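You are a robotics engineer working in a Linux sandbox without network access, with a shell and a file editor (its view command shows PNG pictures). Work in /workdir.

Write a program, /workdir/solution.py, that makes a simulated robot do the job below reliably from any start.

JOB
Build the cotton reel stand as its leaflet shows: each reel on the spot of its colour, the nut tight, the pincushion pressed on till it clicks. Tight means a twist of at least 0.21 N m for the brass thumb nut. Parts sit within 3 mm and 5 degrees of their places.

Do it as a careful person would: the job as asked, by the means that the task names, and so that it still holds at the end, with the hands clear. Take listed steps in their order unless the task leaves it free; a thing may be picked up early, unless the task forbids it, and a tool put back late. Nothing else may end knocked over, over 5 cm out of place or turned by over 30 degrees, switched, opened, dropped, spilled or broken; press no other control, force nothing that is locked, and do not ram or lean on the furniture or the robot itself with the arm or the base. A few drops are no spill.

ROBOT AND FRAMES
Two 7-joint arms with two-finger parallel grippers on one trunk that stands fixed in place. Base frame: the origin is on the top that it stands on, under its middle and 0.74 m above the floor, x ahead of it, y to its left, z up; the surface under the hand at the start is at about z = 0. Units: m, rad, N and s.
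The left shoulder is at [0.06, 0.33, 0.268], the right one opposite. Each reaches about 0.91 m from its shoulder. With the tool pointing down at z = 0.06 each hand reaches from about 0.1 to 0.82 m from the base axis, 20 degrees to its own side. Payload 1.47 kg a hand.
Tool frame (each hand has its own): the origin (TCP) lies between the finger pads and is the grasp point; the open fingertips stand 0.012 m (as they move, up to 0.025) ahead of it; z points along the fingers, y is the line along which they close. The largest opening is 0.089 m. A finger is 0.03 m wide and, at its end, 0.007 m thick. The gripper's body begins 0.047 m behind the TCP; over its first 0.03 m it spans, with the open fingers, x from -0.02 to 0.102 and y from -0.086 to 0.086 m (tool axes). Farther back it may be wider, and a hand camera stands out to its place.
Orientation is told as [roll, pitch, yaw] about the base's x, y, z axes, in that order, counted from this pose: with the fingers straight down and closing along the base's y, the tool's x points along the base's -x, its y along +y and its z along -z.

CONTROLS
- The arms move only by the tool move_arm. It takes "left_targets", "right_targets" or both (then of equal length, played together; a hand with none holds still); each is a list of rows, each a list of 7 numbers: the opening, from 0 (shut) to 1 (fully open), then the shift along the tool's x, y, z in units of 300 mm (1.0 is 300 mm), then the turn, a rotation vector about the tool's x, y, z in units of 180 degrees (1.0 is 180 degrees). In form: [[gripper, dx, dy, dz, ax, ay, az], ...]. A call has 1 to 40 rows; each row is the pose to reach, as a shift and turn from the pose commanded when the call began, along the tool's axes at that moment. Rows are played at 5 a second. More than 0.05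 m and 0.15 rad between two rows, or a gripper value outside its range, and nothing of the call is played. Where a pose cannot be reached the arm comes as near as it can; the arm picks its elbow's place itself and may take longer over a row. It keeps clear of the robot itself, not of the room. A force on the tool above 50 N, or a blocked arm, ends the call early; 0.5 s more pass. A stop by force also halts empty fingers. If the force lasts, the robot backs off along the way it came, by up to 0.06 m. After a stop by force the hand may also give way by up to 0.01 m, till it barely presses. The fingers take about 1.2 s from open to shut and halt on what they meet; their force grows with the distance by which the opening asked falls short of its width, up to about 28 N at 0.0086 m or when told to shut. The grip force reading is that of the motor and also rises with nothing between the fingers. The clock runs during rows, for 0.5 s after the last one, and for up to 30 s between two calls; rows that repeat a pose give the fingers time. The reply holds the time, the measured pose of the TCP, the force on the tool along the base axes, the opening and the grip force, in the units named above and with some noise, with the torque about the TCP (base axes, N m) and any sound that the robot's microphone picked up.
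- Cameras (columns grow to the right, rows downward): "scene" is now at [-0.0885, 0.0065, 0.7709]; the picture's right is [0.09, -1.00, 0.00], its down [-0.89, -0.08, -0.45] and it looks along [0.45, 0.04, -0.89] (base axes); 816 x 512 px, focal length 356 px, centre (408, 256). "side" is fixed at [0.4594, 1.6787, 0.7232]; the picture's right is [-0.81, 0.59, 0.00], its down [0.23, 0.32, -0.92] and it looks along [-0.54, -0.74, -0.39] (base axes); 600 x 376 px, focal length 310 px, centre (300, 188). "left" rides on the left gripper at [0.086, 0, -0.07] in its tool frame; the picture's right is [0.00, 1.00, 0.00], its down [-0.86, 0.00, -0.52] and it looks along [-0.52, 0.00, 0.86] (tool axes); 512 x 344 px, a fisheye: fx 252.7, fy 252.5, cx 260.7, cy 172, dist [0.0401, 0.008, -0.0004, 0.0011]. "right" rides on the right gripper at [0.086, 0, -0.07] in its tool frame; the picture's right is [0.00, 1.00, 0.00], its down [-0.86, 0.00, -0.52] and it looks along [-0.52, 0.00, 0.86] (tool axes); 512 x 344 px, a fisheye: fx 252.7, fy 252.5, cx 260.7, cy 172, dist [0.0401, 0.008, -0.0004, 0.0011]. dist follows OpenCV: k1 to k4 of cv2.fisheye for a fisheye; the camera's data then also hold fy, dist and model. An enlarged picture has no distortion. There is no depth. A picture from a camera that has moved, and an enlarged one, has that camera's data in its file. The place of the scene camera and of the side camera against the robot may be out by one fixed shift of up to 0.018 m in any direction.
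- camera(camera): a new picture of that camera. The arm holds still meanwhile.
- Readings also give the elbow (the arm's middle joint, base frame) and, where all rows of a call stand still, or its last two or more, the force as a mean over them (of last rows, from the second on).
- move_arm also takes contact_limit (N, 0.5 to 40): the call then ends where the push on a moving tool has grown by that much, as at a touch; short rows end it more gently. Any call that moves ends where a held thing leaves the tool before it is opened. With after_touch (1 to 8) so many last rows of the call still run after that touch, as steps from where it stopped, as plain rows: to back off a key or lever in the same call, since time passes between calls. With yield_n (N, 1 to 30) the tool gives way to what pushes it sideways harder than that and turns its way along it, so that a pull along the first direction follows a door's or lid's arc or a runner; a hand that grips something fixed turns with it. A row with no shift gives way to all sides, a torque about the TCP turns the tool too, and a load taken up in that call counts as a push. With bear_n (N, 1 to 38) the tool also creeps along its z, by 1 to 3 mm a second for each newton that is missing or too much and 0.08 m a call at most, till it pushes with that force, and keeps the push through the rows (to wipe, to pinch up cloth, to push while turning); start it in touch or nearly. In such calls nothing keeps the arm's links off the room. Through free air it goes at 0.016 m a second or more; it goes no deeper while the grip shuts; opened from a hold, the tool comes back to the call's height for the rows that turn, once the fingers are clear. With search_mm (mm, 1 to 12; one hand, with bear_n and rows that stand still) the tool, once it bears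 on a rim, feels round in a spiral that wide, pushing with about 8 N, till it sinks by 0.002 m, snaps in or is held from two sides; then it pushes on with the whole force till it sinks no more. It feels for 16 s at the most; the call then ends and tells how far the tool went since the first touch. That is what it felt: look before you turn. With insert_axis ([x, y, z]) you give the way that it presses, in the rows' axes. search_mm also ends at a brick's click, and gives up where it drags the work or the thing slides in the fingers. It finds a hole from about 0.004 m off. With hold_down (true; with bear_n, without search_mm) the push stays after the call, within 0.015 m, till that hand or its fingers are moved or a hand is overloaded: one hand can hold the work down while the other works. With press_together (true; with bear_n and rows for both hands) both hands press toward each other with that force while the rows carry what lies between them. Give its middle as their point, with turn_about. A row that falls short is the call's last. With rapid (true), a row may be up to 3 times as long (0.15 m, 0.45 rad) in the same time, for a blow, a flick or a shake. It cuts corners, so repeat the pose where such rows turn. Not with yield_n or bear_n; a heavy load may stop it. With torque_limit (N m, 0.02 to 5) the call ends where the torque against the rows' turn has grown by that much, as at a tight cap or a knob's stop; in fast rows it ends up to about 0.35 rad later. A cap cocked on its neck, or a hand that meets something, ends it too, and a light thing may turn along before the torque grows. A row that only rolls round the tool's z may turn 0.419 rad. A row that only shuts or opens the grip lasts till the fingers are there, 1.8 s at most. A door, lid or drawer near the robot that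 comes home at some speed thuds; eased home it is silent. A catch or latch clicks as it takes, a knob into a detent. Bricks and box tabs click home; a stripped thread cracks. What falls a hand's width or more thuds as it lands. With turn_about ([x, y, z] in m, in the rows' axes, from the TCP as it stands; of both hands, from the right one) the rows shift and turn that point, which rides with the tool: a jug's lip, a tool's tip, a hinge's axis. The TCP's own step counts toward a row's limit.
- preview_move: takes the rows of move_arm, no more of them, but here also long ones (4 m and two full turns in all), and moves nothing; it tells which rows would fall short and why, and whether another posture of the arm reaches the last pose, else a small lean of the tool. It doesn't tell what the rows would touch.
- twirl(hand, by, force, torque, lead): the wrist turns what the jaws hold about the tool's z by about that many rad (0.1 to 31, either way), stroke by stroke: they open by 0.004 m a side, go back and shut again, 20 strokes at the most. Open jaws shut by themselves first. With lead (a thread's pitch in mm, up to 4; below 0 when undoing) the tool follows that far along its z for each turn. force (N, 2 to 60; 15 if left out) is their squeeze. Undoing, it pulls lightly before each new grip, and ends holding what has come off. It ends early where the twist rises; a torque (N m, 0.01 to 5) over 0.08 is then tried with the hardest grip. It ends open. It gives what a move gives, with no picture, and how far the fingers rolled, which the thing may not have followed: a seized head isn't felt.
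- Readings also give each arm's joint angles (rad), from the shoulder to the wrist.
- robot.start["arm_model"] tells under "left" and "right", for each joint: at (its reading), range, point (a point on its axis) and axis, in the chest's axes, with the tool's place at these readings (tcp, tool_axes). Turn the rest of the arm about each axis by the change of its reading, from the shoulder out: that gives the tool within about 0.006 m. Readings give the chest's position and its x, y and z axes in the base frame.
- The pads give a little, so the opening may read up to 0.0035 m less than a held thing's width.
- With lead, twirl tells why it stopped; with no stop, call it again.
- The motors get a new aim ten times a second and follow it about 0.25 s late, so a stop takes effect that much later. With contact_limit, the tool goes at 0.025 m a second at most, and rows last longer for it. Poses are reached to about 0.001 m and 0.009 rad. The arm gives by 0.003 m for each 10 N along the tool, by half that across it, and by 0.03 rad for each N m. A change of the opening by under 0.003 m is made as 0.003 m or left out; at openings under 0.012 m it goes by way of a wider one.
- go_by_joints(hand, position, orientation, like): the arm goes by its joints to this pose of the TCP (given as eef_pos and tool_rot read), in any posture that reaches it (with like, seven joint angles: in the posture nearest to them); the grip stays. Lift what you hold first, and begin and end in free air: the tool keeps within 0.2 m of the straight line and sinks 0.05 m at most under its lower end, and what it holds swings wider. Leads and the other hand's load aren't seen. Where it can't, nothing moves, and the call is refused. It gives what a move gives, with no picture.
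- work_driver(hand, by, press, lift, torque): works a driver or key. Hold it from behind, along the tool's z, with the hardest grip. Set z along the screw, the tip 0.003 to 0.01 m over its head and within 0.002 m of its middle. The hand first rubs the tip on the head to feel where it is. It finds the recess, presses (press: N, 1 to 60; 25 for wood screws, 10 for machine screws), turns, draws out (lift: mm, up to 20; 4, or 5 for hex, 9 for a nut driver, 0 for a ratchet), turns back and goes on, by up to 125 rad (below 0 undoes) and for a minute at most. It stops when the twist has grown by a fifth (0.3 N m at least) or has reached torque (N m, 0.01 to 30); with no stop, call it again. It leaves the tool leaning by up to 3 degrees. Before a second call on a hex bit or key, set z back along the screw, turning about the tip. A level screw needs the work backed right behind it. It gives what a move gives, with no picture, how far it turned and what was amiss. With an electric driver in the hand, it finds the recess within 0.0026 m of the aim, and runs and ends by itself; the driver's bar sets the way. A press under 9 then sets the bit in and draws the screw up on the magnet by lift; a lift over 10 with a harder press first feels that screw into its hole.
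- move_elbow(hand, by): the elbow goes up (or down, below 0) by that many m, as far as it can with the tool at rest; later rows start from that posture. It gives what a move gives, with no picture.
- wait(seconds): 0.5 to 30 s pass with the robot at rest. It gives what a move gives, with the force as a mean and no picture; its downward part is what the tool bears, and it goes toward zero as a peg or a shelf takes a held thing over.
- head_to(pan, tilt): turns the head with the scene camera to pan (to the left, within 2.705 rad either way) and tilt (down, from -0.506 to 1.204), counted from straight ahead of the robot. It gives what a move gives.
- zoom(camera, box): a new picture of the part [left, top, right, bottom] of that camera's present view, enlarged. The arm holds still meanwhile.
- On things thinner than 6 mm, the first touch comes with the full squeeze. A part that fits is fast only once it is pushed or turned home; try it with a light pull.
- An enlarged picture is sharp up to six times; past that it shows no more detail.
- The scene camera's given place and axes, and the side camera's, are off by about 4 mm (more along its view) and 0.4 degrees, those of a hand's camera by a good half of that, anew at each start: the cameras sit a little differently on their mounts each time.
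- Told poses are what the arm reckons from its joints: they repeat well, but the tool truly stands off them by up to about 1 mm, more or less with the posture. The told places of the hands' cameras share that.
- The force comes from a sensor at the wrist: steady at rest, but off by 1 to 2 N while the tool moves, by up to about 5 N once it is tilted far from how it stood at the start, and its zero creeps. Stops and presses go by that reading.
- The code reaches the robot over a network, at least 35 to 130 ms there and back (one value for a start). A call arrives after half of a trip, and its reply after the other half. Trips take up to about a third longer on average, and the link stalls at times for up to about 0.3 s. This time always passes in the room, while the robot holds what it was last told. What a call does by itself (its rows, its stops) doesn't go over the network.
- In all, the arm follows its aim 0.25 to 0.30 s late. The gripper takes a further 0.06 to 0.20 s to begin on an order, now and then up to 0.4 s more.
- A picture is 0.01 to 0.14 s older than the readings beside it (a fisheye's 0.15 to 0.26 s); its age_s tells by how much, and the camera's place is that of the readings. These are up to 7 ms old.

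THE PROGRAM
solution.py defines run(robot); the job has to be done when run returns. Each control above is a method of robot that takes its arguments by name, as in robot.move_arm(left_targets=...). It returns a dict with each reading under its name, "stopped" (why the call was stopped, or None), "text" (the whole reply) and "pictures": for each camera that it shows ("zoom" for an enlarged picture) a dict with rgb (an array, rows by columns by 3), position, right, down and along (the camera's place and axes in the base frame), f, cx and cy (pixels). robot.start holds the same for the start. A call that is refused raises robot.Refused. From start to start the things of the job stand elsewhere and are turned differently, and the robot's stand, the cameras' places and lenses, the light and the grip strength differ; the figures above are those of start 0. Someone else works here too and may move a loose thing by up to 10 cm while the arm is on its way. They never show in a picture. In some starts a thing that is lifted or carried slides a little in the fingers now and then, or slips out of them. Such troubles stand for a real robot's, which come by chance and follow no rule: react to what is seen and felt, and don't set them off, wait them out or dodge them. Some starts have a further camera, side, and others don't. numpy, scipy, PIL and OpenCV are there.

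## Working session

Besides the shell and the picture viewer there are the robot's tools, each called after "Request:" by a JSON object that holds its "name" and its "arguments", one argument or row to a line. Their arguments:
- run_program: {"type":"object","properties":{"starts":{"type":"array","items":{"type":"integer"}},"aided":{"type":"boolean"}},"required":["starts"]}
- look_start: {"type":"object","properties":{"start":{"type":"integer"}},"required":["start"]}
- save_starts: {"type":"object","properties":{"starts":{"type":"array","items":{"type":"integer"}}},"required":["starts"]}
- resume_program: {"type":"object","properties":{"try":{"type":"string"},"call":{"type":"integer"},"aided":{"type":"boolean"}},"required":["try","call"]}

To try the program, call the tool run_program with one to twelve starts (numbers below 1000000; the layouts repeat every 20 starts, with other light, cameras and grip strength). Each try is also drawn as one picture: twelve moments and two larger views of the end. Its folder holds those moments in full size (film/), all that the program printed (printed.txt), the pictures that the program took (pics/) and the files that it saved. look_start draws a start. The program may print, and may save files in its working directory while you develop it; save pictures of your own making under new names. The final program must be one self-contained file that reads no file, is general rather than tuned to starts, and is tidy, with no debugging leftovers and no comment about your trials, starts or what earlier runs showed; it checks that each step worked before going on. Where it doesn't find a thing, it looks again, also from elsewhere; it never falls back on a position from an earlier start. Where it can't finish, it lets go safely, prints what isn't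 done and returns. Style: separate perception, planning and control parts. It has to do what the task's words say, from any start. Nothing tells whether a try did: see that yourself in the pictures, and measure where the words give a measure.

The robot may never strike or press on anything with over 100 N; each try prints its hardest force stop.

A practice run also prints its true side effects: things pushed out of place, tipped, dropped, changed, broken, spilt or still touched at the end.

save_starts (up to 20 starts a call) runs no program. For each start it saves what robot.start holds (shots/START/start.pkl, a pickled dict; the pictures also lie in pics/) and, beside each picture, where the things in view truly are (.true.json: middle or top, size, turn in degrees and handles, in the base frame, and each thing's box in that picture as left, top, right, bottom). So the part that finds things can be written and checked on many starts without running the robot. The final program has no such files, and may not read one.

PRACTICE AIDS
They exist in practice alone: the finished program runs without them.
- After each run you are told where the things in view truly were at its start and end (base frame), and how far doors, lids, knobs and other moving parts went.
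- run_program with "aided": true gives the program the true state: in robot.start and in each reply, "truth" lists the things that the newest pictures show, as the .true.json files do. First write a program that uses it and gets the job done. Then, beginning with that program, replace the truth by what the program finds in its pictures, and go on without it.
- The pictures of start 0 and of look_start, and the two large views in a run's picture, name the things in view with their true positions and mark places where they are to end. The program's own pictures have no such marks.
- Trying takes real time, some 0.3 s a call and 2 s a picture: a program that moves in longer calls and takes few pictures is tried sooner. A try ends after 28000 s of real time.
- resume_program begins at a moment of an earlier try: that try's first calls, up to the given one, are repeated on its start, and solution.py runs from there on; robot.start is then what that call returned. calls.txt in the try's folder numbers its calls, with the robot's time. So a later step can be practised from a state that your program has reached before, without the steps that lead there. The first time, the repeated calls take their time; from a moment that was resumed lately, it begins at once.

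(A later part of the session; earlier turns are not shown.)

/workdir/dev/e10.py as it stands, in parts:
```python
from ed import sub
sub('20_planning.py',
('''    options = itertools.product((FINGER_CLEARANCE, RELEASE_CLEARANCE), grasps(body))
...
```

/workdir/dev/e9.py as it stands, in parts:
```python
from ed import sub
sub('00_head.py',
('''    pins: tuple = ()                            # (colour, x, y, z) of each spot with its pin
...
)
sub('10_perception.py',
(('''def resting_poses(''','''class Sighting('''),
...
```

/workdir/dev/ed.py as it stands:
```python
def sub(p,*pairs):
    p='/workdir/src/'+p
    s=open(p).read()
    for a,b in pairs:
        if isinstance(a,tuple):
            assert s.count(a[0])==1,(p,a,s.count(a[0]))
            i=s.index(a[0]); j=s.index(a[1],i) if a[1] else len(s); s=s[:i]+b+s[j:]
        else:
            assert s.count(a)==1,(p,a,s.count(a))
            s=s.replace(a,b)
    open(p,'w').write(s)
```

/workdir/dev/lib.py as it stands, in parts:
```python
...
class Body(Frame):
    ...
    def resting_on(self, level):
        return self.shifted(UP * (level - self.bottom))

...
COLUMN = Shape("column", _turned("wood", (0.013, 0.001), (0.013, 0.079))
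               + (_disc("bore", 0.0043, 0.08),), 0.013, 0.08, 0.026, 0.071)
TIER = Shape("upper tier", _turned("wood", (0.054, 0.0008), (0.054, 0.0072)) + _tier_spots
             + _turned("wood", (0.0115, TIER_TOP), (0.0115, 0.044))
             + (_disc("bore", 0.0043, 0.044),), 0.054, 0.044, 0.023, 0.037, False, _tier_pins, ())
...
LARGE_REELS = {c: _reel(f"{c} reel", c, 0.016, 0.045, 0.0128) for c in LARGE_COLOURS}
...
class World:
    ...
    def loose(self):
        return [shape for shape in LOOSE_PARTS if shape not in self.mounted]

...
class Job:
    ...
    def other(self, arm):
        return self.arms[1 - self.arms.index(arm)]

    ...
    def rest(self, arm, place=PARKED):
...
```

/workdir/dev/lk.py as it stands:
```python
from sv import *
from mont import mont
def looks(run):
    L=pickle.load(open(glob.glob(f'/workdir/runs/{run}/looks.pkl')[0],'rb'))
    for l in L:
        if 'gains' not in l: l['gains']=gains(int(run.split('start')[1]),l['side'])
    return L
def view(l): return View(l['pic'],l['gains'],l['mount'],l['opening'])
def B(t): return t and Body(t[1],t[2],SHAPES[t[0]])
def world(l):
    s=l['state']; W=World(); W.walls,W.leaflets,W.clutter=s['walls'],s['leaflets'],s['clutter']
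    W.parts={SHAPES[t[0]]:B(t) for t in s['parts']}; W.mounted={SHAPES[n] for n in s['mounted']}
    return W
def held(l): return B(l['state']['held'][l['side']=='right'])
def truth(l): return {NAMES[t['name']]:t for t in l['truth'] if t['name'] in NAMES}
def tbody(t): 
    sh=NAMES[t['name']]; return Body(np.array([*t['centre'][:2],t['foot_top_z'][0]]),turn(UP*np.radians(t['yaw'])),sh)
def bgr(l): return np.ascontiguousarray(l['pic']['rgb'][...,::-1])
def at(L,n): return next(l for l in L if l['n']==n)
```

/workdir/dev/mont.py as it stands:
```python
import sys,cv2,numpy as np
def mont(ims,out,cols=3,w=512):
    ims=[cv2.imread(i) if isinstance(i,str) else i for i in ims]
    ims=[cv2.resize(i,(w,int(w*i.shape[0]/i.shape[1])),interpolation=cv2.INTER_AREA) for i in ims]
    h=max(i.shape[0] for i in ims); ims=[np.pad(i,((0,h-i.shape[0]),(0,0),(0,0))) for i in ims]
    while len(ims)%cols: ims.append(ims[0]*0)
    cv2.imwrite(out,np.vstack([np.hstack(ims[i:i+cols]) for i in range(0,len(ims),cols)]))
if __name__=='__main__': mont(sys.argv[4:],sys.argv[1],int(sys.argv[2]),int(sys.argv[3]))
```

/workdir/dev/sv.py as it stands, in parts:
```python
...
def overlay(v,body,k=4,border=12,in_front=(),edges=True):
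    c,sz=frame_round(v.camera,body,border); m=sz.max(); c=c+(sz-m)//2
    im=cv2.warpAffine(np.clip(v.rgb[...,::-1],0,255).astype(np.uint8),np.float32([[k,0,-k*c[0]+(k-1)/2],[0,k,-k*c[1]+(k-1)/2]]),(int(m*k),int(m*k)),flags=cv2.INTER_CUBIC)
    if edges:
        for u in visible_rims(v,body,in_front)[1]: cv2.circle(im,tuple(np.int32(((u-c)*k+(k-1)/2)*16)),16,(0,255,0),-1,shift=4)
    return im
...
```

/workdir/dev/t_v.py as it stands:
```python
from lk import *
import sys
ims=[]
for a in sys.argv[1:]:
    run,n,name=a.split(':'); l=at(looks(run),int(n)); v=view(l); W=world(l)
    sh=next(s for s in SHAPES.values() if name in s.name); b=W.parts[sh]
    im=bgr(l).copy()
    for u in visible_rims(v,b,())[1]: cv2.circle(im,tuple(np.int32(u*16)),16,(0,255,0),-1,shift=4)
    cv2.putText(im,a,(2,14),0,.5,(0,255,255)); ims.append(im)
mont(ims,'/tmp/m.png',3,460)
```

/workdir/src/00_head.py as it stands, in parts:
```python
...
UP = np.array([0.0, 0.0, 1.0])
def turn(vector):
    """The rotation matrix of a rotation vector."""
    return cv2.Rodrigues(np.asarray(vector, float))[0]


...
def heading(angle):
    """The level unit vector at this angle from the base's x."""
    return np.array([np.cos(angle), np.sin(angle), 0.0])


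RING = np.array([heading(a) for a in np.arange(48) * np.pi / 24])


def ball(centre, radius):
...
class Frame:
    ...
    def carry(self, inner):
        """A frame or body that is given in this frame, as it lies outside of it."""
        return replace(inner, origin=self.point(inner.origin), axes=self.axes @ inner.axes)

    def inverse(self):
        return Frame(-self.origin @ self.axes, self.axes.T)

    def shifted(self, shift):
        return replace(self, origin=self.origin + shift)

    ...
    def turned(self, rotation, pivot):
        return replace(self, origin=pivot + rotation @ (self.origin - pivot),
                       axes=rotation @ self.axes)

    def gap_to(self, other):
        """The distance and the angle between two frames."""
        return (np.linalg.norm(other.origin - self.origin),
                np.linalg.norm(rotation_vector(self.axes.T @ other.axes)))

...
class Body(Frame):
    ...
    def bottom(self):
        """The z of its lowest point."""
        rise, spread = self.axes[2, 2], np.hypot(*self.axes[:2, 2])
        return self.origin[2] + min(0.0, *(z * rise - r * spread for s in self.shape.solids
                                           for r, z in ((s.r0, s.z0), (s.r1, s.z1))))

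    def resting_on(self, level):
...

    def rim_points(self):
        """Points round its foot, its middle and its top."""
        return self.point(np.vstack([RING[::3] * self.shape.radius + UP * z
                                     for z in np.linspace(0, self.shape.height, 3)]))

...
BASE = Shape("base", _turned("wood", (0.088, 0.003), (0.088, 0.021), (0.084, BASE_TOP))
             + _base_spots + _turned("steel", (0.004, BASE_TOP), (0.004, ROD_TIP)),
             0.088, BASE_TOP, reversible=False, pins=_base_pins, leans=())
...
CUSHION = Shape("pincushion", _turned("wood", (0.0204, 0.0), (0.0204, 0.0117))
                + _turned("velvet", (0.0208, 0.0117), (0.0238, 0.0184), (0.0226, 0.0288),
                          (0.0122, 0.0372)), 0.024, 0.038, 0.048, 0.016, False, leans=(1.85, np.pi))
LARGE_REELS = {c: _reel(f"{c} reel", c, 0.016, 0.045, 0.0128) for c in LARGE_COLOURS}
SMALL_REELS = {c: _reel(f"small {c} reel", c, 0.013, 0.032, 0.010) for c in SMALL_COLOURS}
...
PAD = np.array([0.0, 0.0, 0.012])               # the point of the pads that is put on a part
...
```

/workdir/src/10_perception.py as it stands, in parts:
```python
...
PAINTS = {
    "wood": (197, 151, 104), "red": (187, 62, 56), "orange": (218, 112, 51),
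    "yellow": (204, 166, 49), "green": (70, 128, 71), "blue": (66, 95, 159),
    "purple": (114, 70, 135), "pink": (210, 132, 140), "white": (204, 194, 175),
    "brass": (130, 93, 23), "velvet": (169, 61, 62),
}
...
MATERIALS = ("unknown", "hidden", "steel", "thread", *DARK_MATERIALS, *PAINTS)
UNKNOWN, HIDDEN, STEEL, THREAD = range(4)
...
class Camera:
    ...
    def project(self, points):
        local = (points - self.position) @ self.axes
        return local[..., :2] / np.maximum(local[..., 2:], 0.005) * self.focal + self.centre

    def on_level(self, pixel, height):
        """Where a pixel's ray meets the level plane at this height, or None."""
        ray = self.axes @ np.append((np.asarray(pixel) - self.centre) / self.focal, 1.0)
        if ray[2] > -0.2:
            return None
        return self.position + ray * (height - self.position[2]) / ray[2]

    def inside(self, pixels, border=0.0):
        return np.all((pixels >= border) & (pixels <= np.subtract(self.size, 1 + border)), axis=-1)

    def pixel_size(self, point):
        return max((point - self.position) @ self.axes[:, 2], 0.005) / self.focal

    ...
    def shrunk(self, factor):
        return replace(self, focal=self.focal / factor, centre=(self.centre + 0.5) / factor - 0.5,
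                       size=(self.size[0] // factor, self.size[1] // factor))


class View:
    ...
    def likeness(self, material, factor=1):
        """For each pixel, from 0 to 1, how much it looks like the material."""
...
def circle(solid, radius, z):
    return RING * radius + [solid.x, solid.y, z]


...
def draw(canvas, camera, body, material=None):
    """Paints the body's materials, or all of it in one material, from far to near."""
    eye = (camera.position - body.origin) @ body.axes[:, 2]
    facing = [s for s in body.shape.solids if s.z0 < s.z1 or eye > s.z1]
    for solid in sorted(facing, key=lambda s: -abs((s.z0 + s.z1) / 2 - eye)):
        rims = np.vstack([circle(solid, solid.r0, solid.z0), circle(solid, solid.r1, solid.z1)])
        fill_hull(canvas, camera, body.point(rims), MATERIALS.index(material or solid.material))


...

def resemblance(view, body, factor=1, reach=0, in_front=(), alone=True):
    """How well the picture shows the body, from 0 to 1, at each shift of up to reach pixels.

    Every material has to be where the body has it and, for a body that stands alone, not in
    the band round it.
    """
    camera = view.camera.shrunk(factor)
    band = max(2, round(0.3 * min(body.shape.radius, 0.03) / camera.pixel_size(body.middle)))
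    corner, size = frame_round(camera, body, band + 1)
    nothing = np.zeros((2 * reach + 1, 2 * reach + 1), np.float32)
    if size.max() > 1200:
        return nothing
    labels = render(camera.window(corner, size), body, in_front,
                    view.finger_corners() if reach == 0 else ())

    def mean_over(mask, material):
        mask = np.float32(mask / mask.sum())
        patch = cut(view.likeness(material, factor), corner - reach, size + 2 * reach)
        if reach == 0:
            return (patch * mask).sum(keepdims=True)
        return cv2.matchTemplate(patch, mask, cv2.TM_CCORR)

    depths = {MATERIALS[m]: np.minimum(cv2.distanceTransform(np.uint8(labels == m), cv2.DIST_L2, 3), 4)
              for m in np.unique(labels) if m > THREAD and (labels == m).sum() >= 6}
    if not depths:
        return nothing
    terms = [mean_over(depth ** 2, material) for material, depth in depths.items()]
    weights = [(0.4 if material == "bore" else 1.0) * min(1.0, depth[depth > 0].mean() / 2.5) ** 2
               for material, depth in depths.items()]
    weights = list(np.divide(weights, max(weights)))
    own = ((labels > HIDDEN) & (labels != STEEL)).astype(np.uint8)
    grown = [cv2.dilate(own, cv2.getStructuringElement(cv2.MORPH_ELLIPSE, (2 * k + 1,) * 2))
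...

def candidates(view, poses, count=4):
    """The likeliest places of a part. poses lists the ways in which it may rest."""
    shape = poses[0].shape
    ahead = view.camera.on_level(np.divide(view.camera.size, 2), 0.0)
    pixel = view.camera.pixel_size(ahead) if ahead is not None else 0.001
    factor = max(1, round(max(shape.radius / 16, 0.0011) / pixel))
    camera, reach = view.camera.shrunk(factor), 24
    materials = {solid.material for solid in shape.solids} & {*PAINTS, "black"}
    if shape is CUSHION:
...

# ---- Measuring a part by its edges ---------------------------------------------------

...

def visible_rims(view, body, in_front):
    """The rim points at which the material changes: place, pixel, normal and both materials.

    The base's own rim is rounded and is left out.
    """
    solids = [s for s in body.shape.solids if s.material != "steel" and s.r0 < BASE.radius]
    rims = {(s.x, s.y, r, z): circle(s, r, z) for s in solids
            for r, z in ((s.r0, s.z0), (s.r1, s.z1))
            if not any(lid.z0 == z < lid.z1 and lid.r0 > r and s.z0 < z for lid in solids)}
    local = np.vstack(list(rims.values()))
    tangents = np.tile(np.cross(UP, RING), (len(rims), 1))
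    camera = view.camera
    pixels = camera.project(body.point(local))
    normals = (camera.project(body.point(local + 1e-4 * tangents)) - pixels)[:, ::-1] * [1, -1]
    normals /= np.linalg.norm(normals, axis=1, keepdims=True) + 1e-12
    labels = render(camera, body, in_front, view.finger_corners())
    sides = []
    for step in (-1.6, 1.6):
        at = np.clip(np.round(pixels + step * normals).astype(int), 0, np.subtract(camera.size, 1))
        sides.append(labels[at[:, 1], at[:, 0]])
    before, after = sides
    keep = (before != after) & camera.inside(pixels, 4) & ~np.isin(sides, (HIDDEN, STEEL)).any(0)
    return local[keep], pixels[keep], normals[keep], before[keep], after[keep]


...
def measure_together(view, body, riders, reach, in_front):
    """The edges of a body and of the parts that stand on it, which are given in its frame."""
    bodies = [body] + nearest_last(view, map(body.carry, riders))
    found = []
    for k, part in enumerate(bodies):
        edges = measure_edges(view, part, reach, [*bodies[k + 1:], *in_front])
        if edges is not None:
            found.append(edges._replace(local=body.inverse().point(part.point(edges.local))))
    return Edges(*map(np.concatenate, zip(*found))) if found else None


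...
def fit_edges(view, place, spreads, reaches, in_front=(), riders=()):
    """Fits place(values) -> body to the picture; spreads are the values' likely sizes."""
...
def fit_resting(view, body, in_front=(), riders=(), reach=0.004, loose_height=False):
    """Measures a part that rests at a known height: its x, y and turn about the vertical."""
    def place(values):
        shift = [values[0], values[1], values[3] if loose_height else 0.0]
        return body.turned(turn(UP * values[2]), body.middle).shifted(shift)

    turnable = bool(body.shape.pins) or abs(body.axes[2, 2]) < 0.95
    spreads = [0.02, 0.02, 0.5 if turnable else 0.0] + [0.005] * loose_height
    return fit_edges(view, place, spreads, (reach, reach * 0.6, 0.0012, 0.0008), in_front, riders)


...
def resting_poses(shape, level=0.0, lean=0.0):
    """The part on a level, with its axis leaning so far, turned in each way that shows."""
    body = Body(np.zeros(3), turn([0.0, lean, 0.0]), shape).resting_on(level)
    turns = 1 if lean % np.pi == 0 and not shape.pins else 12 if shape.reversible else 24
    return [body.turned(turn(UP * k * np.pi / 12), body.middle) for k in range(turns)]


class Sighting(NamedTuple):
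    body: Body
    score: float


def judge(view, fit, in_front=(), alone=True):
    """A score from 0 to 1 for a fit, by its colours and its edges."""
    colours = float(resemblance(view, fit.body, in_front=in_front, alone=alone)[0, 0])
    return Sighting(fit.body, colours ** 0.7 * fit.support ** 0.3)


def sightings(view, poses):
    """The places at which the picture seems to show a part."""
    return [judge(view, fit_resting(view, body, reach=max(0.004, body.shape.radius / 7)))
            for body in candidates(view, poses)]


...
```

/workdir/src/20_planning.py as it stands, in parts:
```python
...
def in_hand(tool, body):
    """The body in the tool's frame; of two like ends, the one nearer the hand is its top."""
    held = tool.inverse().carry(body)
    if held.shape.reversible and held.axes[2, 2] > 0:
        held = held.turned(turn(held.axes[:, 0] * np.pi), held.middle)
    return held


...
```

View /tmp/m.png

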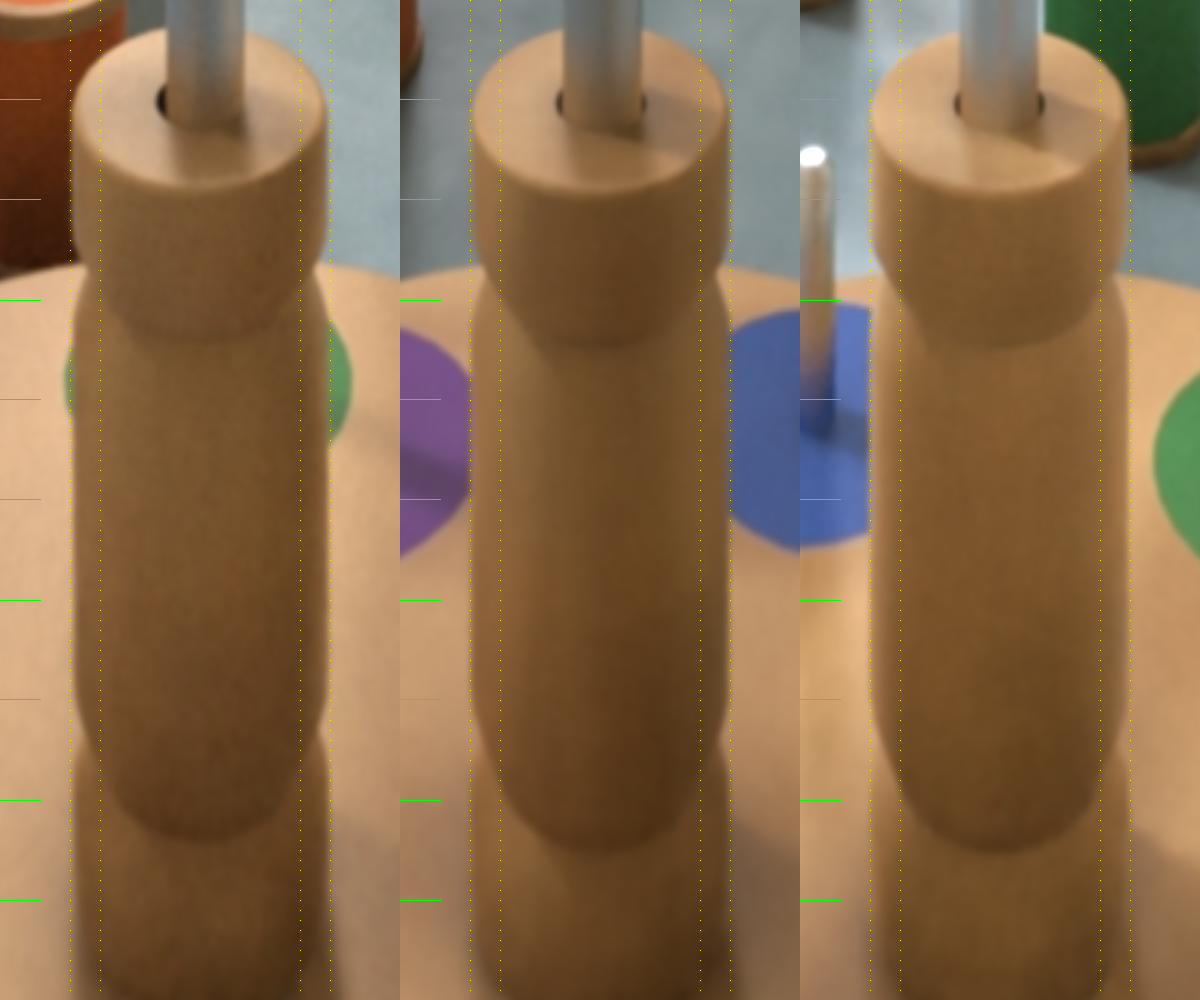

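```bash
cd /workdir/dev; cat t_det2.py data.py; cat > p1.py <<'E'
from ed import sub
sub('00_head.py',
('''    def rim_points(self):
''','''    def facing(self, eye):
        """The same body; of two like ends, the one towards the eye is its top."""
        if self.shape.reversible and (eye - self.middle) @ self.axes[:, 2] < 0:
            return self.turned(turn(self.axes[:, 0] * np.pi), self.middle)
        return self

    def rim_points(self):
'''),
('''        return self.origin[2] + min(0.0, *(z * rise - r * spread for s in self.shape.solids
                                           for r, z in ((s.r0, s.z0), (s.r1, s.z1))))
''','''        return self.origin[2] + min(0.0, *(z * rise - (r - FLATS) * spread
                                           for s in self.shape.solids
                                           for r, z in ((s.r0, s.z0), (s.r1, s.z1))))
'''),
('''RING = np.array([heading(a) for a in np.arange(48) * np.pi / 24])
''','''RING = np.array([heading(a) for a in np.arange(48) * np.pi / 24])
FLATS = 0.001                                   # a part on its side lies this much lower
'''))
sub('10_perception.py',
('''    eye = (camera.position - body.origin) @ body.axes[:, 2]
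''','''    body = body.facing(camera.position)
    eye = (camera.position - body.origin) @ body.axes[:, 2]
'''),
(('def candidates(','# ---- Measuring a part by its edges'),'''def best_match(view, poses, pixel, factor, reach):
    """The score and the place of the pose that the picture shows best within reach of a pixel."""
    camera, best = view.camera.shrunk(factor), Sighting(None, 0.0)
    for pose in poses:
        anchor = camera.on_level(pixel, pose.middle[2])
        if anchor is None or not (-0.15 < anchor[0] < 0.9 and abs(anchor[1]) < 1.0):
            break
        scores = resemblance(view, pose.shifted(anchor - pose.middle), factor, reach)
        _, score, _, peak = cv2.minMaxLoc(scores)
        middle = camera.on_level(np.add(pixel, peak) - reach, pose.middle[2])
        if score > best.score and middle is not None:
            best = Sighting(pose.shifted(middle - pose.middle), score)
    return best


def candidates(view, poses, count=4):
    """The likeliest places of a part. poses lists the ways in which it may rest."""
    shape = poses[0].shape
    ahead = view.camera.on_level(np.divide(view.camera.size, 2), 0.0)
    pixel = view.camera.pixel_size(ahead) if ahead is not None else 0.001
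    factor = max(1, round(max(shape.radius / 16, 0.0011) / pixel))
    camera, reach = view.camera.shrunk(factor), 24
    materials = {solid.material for solid in shape.solids} & {*PAINTS, "black"}
    if shape is CUSHION:
        materials.remove("wood")                # it is hidden from above
    paints = [view.likeness(material, factor) > 0.5 for material in materials]
    found = []
    for cell in itertools.product(*(range(reach, s + reach, 2 * reach) for s in camera.size)):
        near = np.s_[max(cell[1] - 2 * reach, 0):cell[1] + 2 * reach,
                     max(cell[0] - 2 * reach, 0):cell[0] + 2 * reach]
        if sum(np.count_nonzero(paint[near]) < 6 for paint in paints) <= len(paints) // 3:
            found.append(best_match(view, poses, cell, factor, reach))
    best = []
    for body, score in sorted(found, key=lambda sighting: -sighting.score):
        if score > 0.3 and len(best) < count and all(
                np.linalg.norm(body.middle - other.middle) > shape.radius for other in best):
            centred = best_match(view, poses, camera.project(body.middle), factor, reach // 3)
            best.append(centred.body or body)
    return best


'''),
('''class Sighting(NamedTuple):
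    body: Body
    score: float


def judge''','def judge'),
('''def resemblance(''','''class Sighting(NamedTuple):
    body: Body
    score: float


def resemblance('''),
(('def visible_rims(','    camera = view.camera\n    pixels = camera.project(body.point(local))'),'''def side_lines(solid, eye):
    """Points on the two lines in which an eye, given in the part's frame, sees its sides."""
    bearing = np.arctan2(eye[1], eye[0])
    aside = np.arccos(min(solid.r0 / (np.hypot(*eye[:2]) + 1e-9), 1.0))
    return [solid.r0 * heading(bearing + way * aside) + UP * z
            for way in (-1, 1) for z in np.arange(solid.z0 + 0.002, solid.z1 - 0.001, 0.002)]


def visible_rims(view, body, in_front):
    """The rim points at which the material changes: place, pixel, normal and both materials.

    The base's own rim is rounded and is left out. The sides of a lying part count as rims.
    """
    solids = [s for s in body.shape.solids if s.material != "steel" and s.r0 < BASE.radius]
    rims = {(s.x, s.y, r, z): circle(s, r, z) for s in solids
            for r, z in ((s.r0, s.z0), (s.r1, s.z1))
            if not any(lid.z0 == z < lid.z1 and lid.r0 > r and s.z0 < z for lid in solids)}
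    sides = [point for s in solids if s.r0 == s.r1 and not body.upright
             for point in side_lines(s, body.inverse().point(view.camera.position))]
    local = np.vstack([*rims.values(), *sides])
    tangents = np.vstack([np.cross(UP, RING)] * len(rims) + [UP] * len(sides))
'''),
('''    sides = []
    for step in (-1.6, 1.6):
        at = np.clip(np.round(pixels + step * normals).astype(int), 0, np.subtract(camera.size, 1))
        sides.append(labels[at[:, 1], at[:, 0]])
    before, after = sides
    keep = (before != after) & camera.inside(pixels, 4) & ~np.isin(sides, (HIDDEN, STEEL)).any(0)
''','''    at = np.round([pixels - 1.6 * normals, pixels + 1.6 * normals]).astype(int)
    at = np.clip(at, 0, np.subtract(camera.size, 1))
    before, after = both = labels[at[..., 1], at[..., 0]]
    keep = (before != after) & camera.inside(pixels, 4) & ~np.isin(both, (HIDDEN, STEEL)).any(0)
'''),
('''    for k, part in enumerate(bodies):
        edges''','''    for k, part in enumerate(b.facing(view.camera.position) for b in bodies):
        edges'''),
('''    depths = {MATERIALS[m]: np.minimum(cv2.distanceTransform(np.uint8(labels == m), cv2.DIST_L2, 3), 4)
''','''    depths = {MATERIALS[m]: cv2.distanceTransform(np.uint8(labels == m), cv2.DIST_L2, 3).clip(0, 4)
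'''))
sub('20_planning.py',
('''    held = tool.inverse().carry(body)
    if held.shape.reversible and held.axes[2, 2] > 0:
        held = held.turned(turn(held.axes[:, 0] * np.pi), held.middle)
    return held
''','''    held = tool.inverse().carry(body)
    return held.facing(held.middle - UP)
'''))
E
python3 p1.py; cd ..; ./build.sh; cd dev
cat > t_b.py <<'E'
from lk import *
import sys,time
# all hand views of drop runs: spot results and between-finger fits against the truth
def err(b,l):
    t=truth(l).get(b.shape)
    return None if t is None else (np.round((b.middle-t['centre'])*1000,1).tolist(), t['tilt'])
for run in sys.argv[1:]:
    L=looks(run)
    for l in L:
        if l['tag'] not in ('grasp','measure_between_fingers'): continue
        v=view(l); W=world(l)
        b=min((W.parts[s] for s in W.loose() if s in W.parts),key=lambda b:np.linalg.norm((b.middle-v.tool.point(PAD))[:2]))
        if b.upright: continue
        if l['tag']=='grasp':
            r=max([s for lean in (0,*b.shape.leans) for s in sightings(v,resting_poses(b.shape,lean=lean))],key=lambda s:s.score,default=None)
            print(run,l['n'],'spot',b.shape.name,r and (round(r.score,2),err(r.body,l)))
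            last=r and r.body
        else:
            if last and last.shape is b.shape: b=last
            f=fit_resting(v,b); print(run,l['n'],'   fit',b.shape.name,round(f.support,2),np.round(f.body.gap_to(b),4),err(f.body,l))
E
python3 t_b.py 021_start2 021_start4 021_start7 021_start13
```

```text
from data import *
import sys,itertools
def items(kind):
    if kind=='data': yield from dataset()
    else:
        for s in SHOTS:
            for c in ('left','right'): yield s,shot_view(s,c),list(bodies(things(s%20)).values())
R=[]; ims=[]
for k,(s,v,Bs) in enumerate(items(sys.argv[1])):
    if k%int(sys.argv[2]): continue
    for shape in LOOSE_PARTS:
        tr=[b for b in Bs if b.shape is shape]
        S=sightings(v,resting_poses(shape))
        good=[x.score for x in S if tr and np.linalg.norm(x.body.origin-tr[0].origin)<.015]
        bad=[x for x in S if not tr or np.linalg.norm(x.body.origin-tr[0].origin)>=.03]
        vis=None
        if tr and v.camera.inside(v.camera.project(tr[0].rim_points()),3).all():
            a=(render(v.camera,tr[0])>1).sum(); e=v.camera.position
            b=(render(v.camera,tr[0],[o for o in Bs if o is not tr[0] and np.linalg.norm(o.origin-e)<np.linalg.norm(tr[0].origin-e)],v.finger_corners())>1).sum()
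            if b>.9*a and v.camera.pixel_size(tr[0].middle)<.0016: vis=max(good,default=0)
        R.append((k,s,shape.name,vis,0,max([x.score for x in bad],default=0)))
        if vis is not None and vis<.62 and len(ims)<40:
            im=cv2.resize(overlay(v,tr[0],4,14,edges=False),(200,200)); cv2.putText(im,f'{s} {k} {shape.name[:9]} {vis:.2f}',(2,14),0,.45,(0,255,0)); ims.append(im)
for sh in LOOSE_PARTS:
    sc=np.array([x[3] for x in R if x[2]==sh.name and x[3] is not None])
    print(f'{sh.name:18s}',len(sc),np.percentile(sc,[0,5,25,50]).round(2),'false',np.sort([x[5] for x in R if x[2]==sh.name])[-3:].round(2))
if ims: mont(ims,f'/tmp/m_{sys.argv[1]}.png',8,200)
from lk import *
import os
def dataset():
    """(start, view, resting true bodies)"""
    M=pickle.load(open('/workdir/dev/mounts.pkl','rb')); out=[]
    for s in STARTS:
        d=pickle.load(open(sorted(glob.glob(f'/workdir/runs/*_start{s}/survey.pkl'))[-1],'rb'))
        for side,tag,op,p,T in d['hand']:
            m=M.get((s,side)); 
            if m is None: continue
            m=m[0] if isinstance(m,tuple) else m
            yield (s,View(p,gains(s,side),m,op),list(bodies(things(s)).values()))
    for run in sorted(glob.glob('/workdir/runs/013*')):
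        s=int(run.split('start')[1])
        for l in looks(os.path.basename(run)):
            if l['tag'] in ('grasp','sweep'):
                yield (s,view(l),[tbody(t) for t in truth(l).values() if t['foot_top_z'][0]<.003 and t['tilt']<3])
2204 solution.py
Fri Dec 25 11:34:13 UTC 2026
021_start2 224 spot orange reel (0.84, ([-0.9, -0.5, 0.0], 90))
021_start2 227    fit orange reel 0.79 [0.0017 0.0209] ([-2.3, 0.3, 0.0], 90)
021_start2 229    fit orange reel 0.89 [0.0014 0.0078] ([-2.1, 0.3, 0.0], 90)
021_start2 384 spot green reel (0.83, ([0.7, -0.5, 0.0], 90))
021_start2 387    fit green reel 0.91 [0.0011 0.0081] ([0.1, -1.4, 0.0], 90)
021_start2 399 spot green reel (0.83, ([0.7, -0.5, 0.0], 90))
021_start2 402    fit green reel 0.94 [0.0008 0.0034] ([0.2, -1.1, 0.0], 90)
021_start2 415 spot green reel (0.82, ([0.8, -0.5, -0.0], 90))
021_start2 418    fit green reel 0.85 [0.0015 0.011 ] ([0.3, -1.8, -0.0], 90)
021_start2 519 spot blue reel (0.8, ([0.4, -0.1, 0.0], 90))
021_start2 522    fit blue reel 0.69 [0.0014 0.0196] ([0.9, -1.5, 0.0], 90)
021_start2 542 spot blue reel (0.8, ([0.6, -0.1, -0.0], 90))
021_start2 545    fit blue reel 0.74 [0.0011 0.0224] ([1.0, -1.1, -0.0], 90)
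021_start2 547    fit blue reel 0.77 [0.0013 0.0154] ([1.3, -2.1, -0.0], 90)
021_start2 899 spot small black reel (0.79, ([-0.1, -2.2, 0.0], 90))
021_start2 949 spot small pink reel (0.86, ([1.3, -0.6, -0.0], 90))
021_start2 952    fit small pink reel 0.89 [0.0002 0.0041] ([1.3, -0.4, -0.0], 90)
021_start2 954    fit small pink reel 0.86 [0.0012 0.0106] ([1.5, -1.0, -0.0], 91)
021_start4 100 spot column (0.84, ([5.4, 1.5, 0.0], 90))
021_start4 129 spot column (0.68, ([8.0, 2.7, 0.0], 90))
021_start4 158 spot column (0.61, ([9.2, 3.0, 0.0], 90))
021_start7 223 spot orange reel (0.71, ([-0.8, 0.7, 0.0], 90))
021_start7 252 spot orange reel (0.7, ([-0.9, 0.9, 0.0], 90))
021_start7 304 spot yellow reel (0.87, ([-0.7, 0.4, 0.0], 90))
021_start7 307    fit yellow reel 0.65 [0.0023 0.0001] ([-1.0, 2.7, 0.0], 90)
021_start7 314 spot yellow reel (0.86, ([-0.7, 0.3, 0.0], 90))
021_start7 317    fit yellow reel 0.57 [0.0037 0.0467] ([-1.4, 3.4, 0.0], 90)
021_start7 324 spot yellow reel (0.86, ([-0.5, 0.5, 0.0], 90))
021_start7 327    fit yellow reel 0.93 [0.0009 0.0125] ([-0.5, 1.4, 0.0], 90)
021_start7 329    fit yellow reel 0.92 [0.0011 0.0052] ([0.3, 1.6, 0.0], 90)
021_start7 634 spot small black reel (0.85, ([-1.0, 0.3, 0.0], 90))
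021_start7 637    fit small black reel 0.79 [0.0006 0.0016] ([-0.7, -0.3, 0.0], 90)
021_start7 639    fit small black reel 0.72 [0.001 0.019] ([-0.9, -0.4, 0.0], 90)
021_start13 211 spot orange reel (0.69, ([0.7, 0.7, 0.0], 90))
021_start13 222 spot orange reel (0.76, ([0.7, 1.1, 0.0], 90))
021_start13 233 spot orange reel (0.75, ([0.7, 1.2, 0.0], 90))
021_start13 281 spot yellow reel (0.85, ([0.5, 0.4, 0.0], 90))
021_start13 284    fit yellow reel 0.89 [0.0009 0.0066] ([0.5, 1.3, 0.0], 90)
021_start13 286    fit yellow reel 0.95 [0.     0.0016] ([-0.4, 0.4, 0.0], 90)
```

```bash
cd /workdir/dev; cat > t_a.py <<'E'
from lk import *
ims=[]
L=looks('021_start4')
for n in (100,129,158):
    l=at(L,n); v=view(l)
    r=max([s for s in sightings(v,resting_poses(COLUMN,lean=np.pi/2))],key=lambda s:s.score)
    print(truth(l)[COLUMN], r.body.middle, r.body.axes[:,2])
    ims.append(overlay(v,r.body.facing(v.camera.position),3,20))
L=looks('021_start7')
for n in (307,317,327):
    l=at(L,n); v=view(l); b=world(l).parts[LARGE_REELS['yellow']].resting_on(0)
    ims.append(overlay(v,fit_resting(v,b).body.facing(v.camera.position),2,20))
mont(ims,'/tmp/m.png',3,460)
l=at(looks('021_start2'),646); v=view(l); print([ (b.middle, round(s,2)) for b,s in sightings(v,resting_poses(TIER))])
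E
python3 t_a.py
```

```text
{'name': 'turned column', 'centre': [0.145, 0.141, 0.012], 'size': [0.026, 0.026, 0.08], 'yaw': -68.0, 'tilt': 90, 'foot_top_z': [-0.005, 0.029]} [0.1504 0.1425 0.012 ] [0.9263 0.3767 0.    ]
{'name': 'turned column', 'centre': [0.145, 0.141, 0.012], 'size': [0.026, 0.026, 0.08], 'yaw': -68.0, 'tilt': 90, 'foot_top_z': [-0.005, 0.029]} [0.153  0.1437 0.012 ] [0.9276 0.3735 0.    ]
{'name': 'turned column', 'centre': [0.145, 0.141, 0.012], 'size': [0.026, 0.026, 0.08], 'yaw': -68.0, 'tilt': 90, 'foot_top_z': [-0.005, 0.029]} [0.1542 0.144  0.012 ] [0.9313 0.3643 0.    ]
[(array([ 0.278 , -0.1495,  0.022 ]), 0.96), (array([ 0.2157, -0.1254,  0.022 ]), 0.26)]
```

View /tmp/m.png

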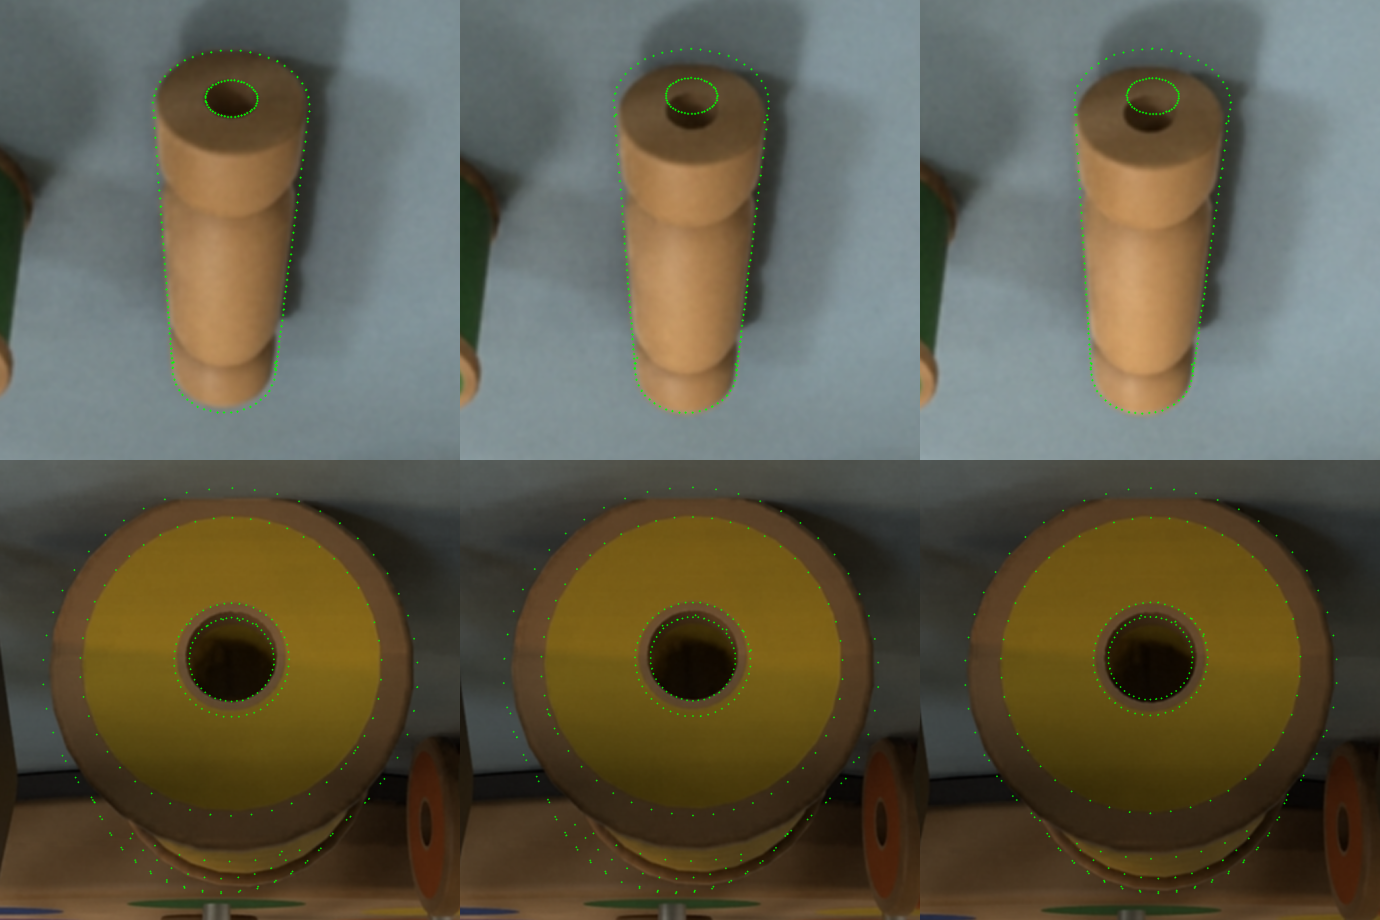

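```bash
cd /workdir/dev; cat > p1.py <<'E'
from ed import sub
sub('10_perception.py',
('''    return [judge(view, fit_resting(view, body, reach=max(0.004, body.shape.radius / 7)))
            for body in candidates(view, poses)]
''','''    shape = poses[0].shape
    reach = max(0.004, shape.radius / 7, 0.0 if poses[0].upright else shape.height / 8)
    return [judge(view, fit_resting(view, body, reach=reach)) for body in candidates(view, poses)]
'''),
('''    return fit_edges(view, place, spreads, (reach, reach * 0.6, 0.0012, 0.0008), in_front, riders)
''','''    reaches = [reach] + [r for r in (0.006, 0.0024, 0.0012, 0.0008) if r < reach]
    return fit_edges(view, place, spreads, reaches, in_front, riders)
'''))
sub('00_head.py',('0.045, 0.0128)','0.045, 0.0129)'))
E
python3 p1.py; cd ..; ./build.sh; cd dev; python3 t_a.py; python3 -c "
from lk import *
print(at(looks('021_start4'),100)['mount'])"; (time python3 t_det2.py data 3) 2>&1 | tail -18
```

```text
2206 solution.py
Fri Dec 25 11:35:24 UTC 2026
{'name': 'turned column', 'centre': [0.145, 0.141, 0.012], 'size': [0.026, 0.026, 0.08], 'yaw': -68.0, 'tilt': 90, 'foot_top_z': [-0.005, 0.029]} [0.1504 0.1425 0.012 ] [0.9267 0.3759 0.    ]
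{'name': 'turned column', 'centre': [0.145, 0.141, 0.012], 'size': [0.026, 0.026, 0.08], 'yaw': -68.0, 'tilt': 90, 'foot_top_z': [-0.005, 0.029]} [0.1504 0.1425 0.012 ] [0.9267 0.3757 0.    ]
{'name': 'turned column', 'centre': [0.145, 0.141, 0.012], 'size': [0.026, 0.026, 0.08], 'yaw': -68.0, 'tilt': 90, 'foot_top_z': [-0.005, 0.029]} [0.1511 0.1427 0.012 ] [0.926  0.3774 0.    ]
[(array([ 0.278 , -0.1495,  0.022 ]), 0.96), (array([ 0.2161, -0.1245,  0.022 ]), 0.25)]
[0. 0. 0. 0. 0. 0.]
column             6 [0.93 0.93 0.96 0.97] false [0.62 0.66 0.86]
red reel           4 [0.86 0.86 0.87 0.88] false [0.44 0.46 0.47]
orange reel        2 [0.81 0.81 0.84 0.88] false [0.41 0.42 0.46]
yellow reel        4 [0.84 0.84 0.85 0.86] false [0.46 0.47 0.47]
green reel         6 [0.73 0.77 0.87 0.9 ] false [0.32 0.37 0.58]
blue reel          2 [0.7  0.7  0.73 0.77] false [0.31 0.32 0.43]
purple reel        4 [0.8  0.82 0.87 0.89] false [0.39 0.51 0.52]
upper tier         4 [0.97 0.97 0.97 0.98] false [0.49 0.49 0.52]
small white reel   10 [0.72 0.72 0.88 0.89] false [0.67 0.67 0.67]
small black reel   6 [0.8  0.83 0.91 0.94] false [0.69 0.7  0.75]
small pink reel    10 [0.75 0.76 0.81 0.86] false [0.57 0.59 0.61]
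thumb nut          7 [0.84 0.85 0.87 0.89] false [0.65 0.72 0.77]
pincushion         6 [0.76 0.76 0.78 0.82] false [0.51 0.52 0.52]

real	1m49.894s
user	1m49.317s
sys	0m0.548s
```

```bash
cd /workdir/dev; sed -n '/^\[2[0-9][0-9]/p' ../runs/021_start7/trace.txt | cut -c1-170; echo;  sed -n '/^\[\(19\|2[0-6]\)[0-9]/p' ../runs/021_start13/trace.txt | cut -c1-170; python3 t_v.py 021_start7:223:orange 021_start13:211:orange 021_start2:899:black
```

```text
[207  310.5]     seen orange reel [437.0, 151.7, 16.0] lean 90 true ([439.0, 153.0, 15.0], 90)
[213  334.6] == aside orange reel
[222  348.2] grasp left tilt -0.3 yaw -105 [0.4587 0.1458 0.016 ]
[223  348.2]     seen orange reel [438.2, 153.6, 16.0] lean 90 true ([439.0, 153.0, 15.0], 90)
[223  348.2] !! MISHAP things round the orange reel have moved
[227  357.4] == mount orange reel
[227  357.4] == aside orange reel
[227  357.4] !! MISHAP the orange reel can't be moved
[227  357.4] == mount orange reel
[227  357.4] == search ['orange reel']
[239  366.6]     seen orange reel [437.0, 151.7, 16.0] lean 90 true ([439.0, 153.0, 15.0], 90)
[245  391.1] == aside orange reel
[251  400.2] grasp left tilt -0.3 yaw -105 [0.4587 0.1458 0.016 ]
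[252  400.2]     seen orange reel [438.2, 153.8, 16.0] lean 90 true ([439.0, 153.0, 15.0], 90)
[252  400.2] !! MISHAP things round the orange reel have moved
[256  409.8] == SKIP orange reel 4 attempts at one step failed
[256  409.8] == mount yellow reel
[262  417.6] grasp left tilt -0.0 yaw -120 [ 0.2976  0.2418 -0.    ]
[266  422.5]     measure yellow r sup 0.93 n 251 d [0.2, -0.2, 0.0] rot [0.0, 0.0, 0.0]
[268  424.1]     measure yellow r sup 0.89 n 225 d [0.3, 0.1, 0.0] rot [0.0, 0.0, 0.0]
[271  431.1] == DROP yellow reel at [0.3868 0.1365 0.103 ] dbase 0.0865
[272  432.8] !! MISHAP dropped on purpose
[279  442.2] == mount yellow reel
[279  442.2] == search ['yellow reel']
[291  450.7]     seen yellow reel [399.1, 264.8, 16.0] lean 90 true ([401.0, 266.0, 15.0], 90)

[195  300.1] == sweep orange reel
[201  323.6]     seen orange reel [347.8, 155.3, 16.0] lean 90 true ([347.0, 155.0, 15.0], 90)
[204  333.8] == aside orange reel
[210  346.8] grasp left tilt -0.0 yaw 179 [0.3472 0.1328 0.016 ]
[211  346.8]     seen orange reel [346.9, 155.8, 16.0] lean 90 true ([347.0, 155.0, 15.0], 90)
[211  346.8] !! MISHAP things round the orange reel have moved
[215  355.5] == mount orange reel
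[215  355.5] == aside orange reel
[221  367.4] grasp left tilt -0.0 yaw -180 [0.3469 0.1333 0.016 ]
[222  367.4]     seen orange reel [346.6, 156.0, 16.0] lean 90 true ([347.0, 155.0, 15.0], 90)
[222  367.4] !! MISHAP things round the orange reel have moved
[226  376.2] == mount orange reel
[226  376.2] == aside orange reel
[232  388.2] grasp left tilt -0.0 yaw -179 [0.3469 0.1335 0.016 ]
[233  388.2]     seen orange reel [346.5, 155.8, 16.0] lean 90 true ([347.0, 155.0, 15.0], 90)
[233  388.2] !! MISHAP things round the orange reel have moved
[237  397.0] == SKIP orange reel 4 attempts at one step failed
[237  397.0] == mount yellow reel
[240  402.2] grasp left tilt -0.0 yaw 90 [0.4941 0.283  0.    ]
[244  407.1]     measure yellow r sup 0.97 n 255 d [0.6, -0.1, 0.0] rot [0.0, 0.0, 0.0]
[246  408.7]     measure yellow r sup 0.9 n 231 d [0.6, -0.1, 0.0] rot [0.0, 0.0, 0.0]
[249  413.2]   * move_arm {} [0.487, 0.113, 0.1392] F [0.1, 0.4, 0.2] open 0.0397 left joints allow a turn about the tool's z of: [1.047, -5.061] | heard: thud
[249  413.2] == DROP yellow reel at [0.4973 0.1859 0.103 ] dbase 0.251
[250  414.6] !! MISHAP dropped on purpose
[254  421.6] == mount yellow reel
[254  421.6] == search ['yellow reel']
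[266  429.9]     seen yellow reel [433.4, 115.9, 16.0] lean 90 true ([433.0, 116.0, 15.0], 90)
```

View /tmp/m.png

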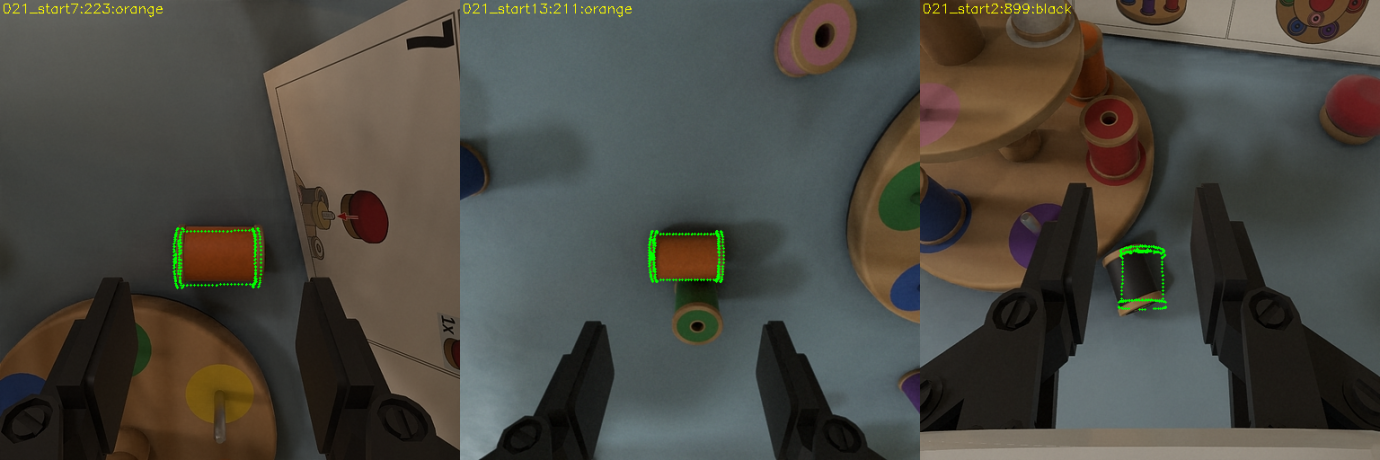

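```bash
cd /workdir/runs; ls; for f in 01[4-9]*/trace.txt 020*/trace.txt 021*/trace.txt; do grep -H "was stopped\|slipped\|left the\|leaves" $f | cut -c1-260; done
```

```text
002_start0
003_start0
004_start0
005_start0
006_start0
007_start0
008_start0
009_start0
010_start0
010_start1
010_start10
010_start19
011_start1
011_start10
011_start11
011_start15
011_start16
011_start19
011_start2
011_start3
011_start4
011_start5
012_start19
013_start0
013_start13
013_start9
015_start17
015_start7
016_start0
016_start1
016_start10
016_start11
016_start12
016_start14
016_start18
016_start19
016_start3
016_start6
016_start8
016_start9
017_start5
018_start14
019_start0
019_start10
019_start11
019_start3
019_start8
020_start0
020_start10
020_start11
020_start3
020_start8
021_start13
021_start2
021_start4
021_start7
016_start19/trace.txt:[795 1601.2]   * move_arm {} [0.16, 0.0656, 0.1642] F [1.4, 0.3, 1.0] open 0.0513 right joints allow a turn about the tool's z of: [3.316, -2.793] | stopped in row 7 (right hand): the held thing left the tool; the commanded pose is now th
016_start19/trace.txt:[795 1601.2] !! MISHAP the right arm was stopped: stopped in row 7 (right hand): the held thing left the tool; the commanded pose is now the measured one
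016_start6/trace.txt:[ 80  150.7]   * move_arm {} [0.3371, 0.0191, 0.2975] F [0.1, 0.6, -0.2] open 0.0 left joints allow a turn about the tool's z of: [4.887, -1.222] | heard: thud | stopped in row 9 (left hand): the held thing left the tool; the commanded pos
016_start6/trace.txt:[ 80  150.7] !! MISHAP the left arm was stopped: stopped in row 9 (left hand): the held thing left the tool; the commanded pose is now the measured one
016_start6/trace.txt:[346  697.4]   * move_arm {} [0.3538, -0.1244, 0.2196] F [0.1, 0.1, 0.2] open 0.0 right joints allow a turn about the tool's z of: [2.269, -5.585] | heard: thud | stopped in row 14 (right hand): the held thing left the tool; the commanded 
016_start6/trace.txt:[346  697.4] !! MISHAP the right arm was stopped: stopped in row 14 (right hand): the held thing left the tool; the commanded pose is now the measured one
016_start6/trace.txt:[684 1462.3]   * move_arm {} [0.328, -0.401, 0.4859] F [0.5, -0.3, 0.3] open 0.008 right joints allow a turn about the tool's z of: [5.76, -3.142] | heard: thud | stopped in row 14 (right hand): the held thing left the tool; the commanded 
016_start6/trace.txt:[684 1462.3] !! MISHAP the right arm was stopped: stopped in row 14 (right hand): the held thing left the tool; the commanded pose is now the measured one
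020_start0/trace.txt:[224  392.6]   * move_arm {} [0.3481, 0.127, 0.1898] F [0.2, -0.1, -0.2] open 0.0 left joints allow a turn about the tool's z of: [3.316, -3.491] | heard: thud | stopped in row 10 (left hand): the held thing left the tool; the commanded po
020_start0/trace.txt:[224  392.6] !! MISHAP the left arm was stopped: stopped in row 10 (left hand): the held thing left the tool; the commanded pose is now the measured one
021_start2/trace.txt:[483  803.2]   * move_arm {} [0.1519, -0.0704, 0.1268] F [0.6, 0.3, 0.5] open 0.0 right joints allow a turn about the tool's z of: [3.142, -4.712] | stopped in row 5 (right hand): the held thing left the tool; the commanded pose is now the
021_start2/trace.txt:[483  803.2] !! MISHAP the right arm was stopped: stopped in row 5 (right hand): the held thing left the tool; the commanded pose is now the measured one
```

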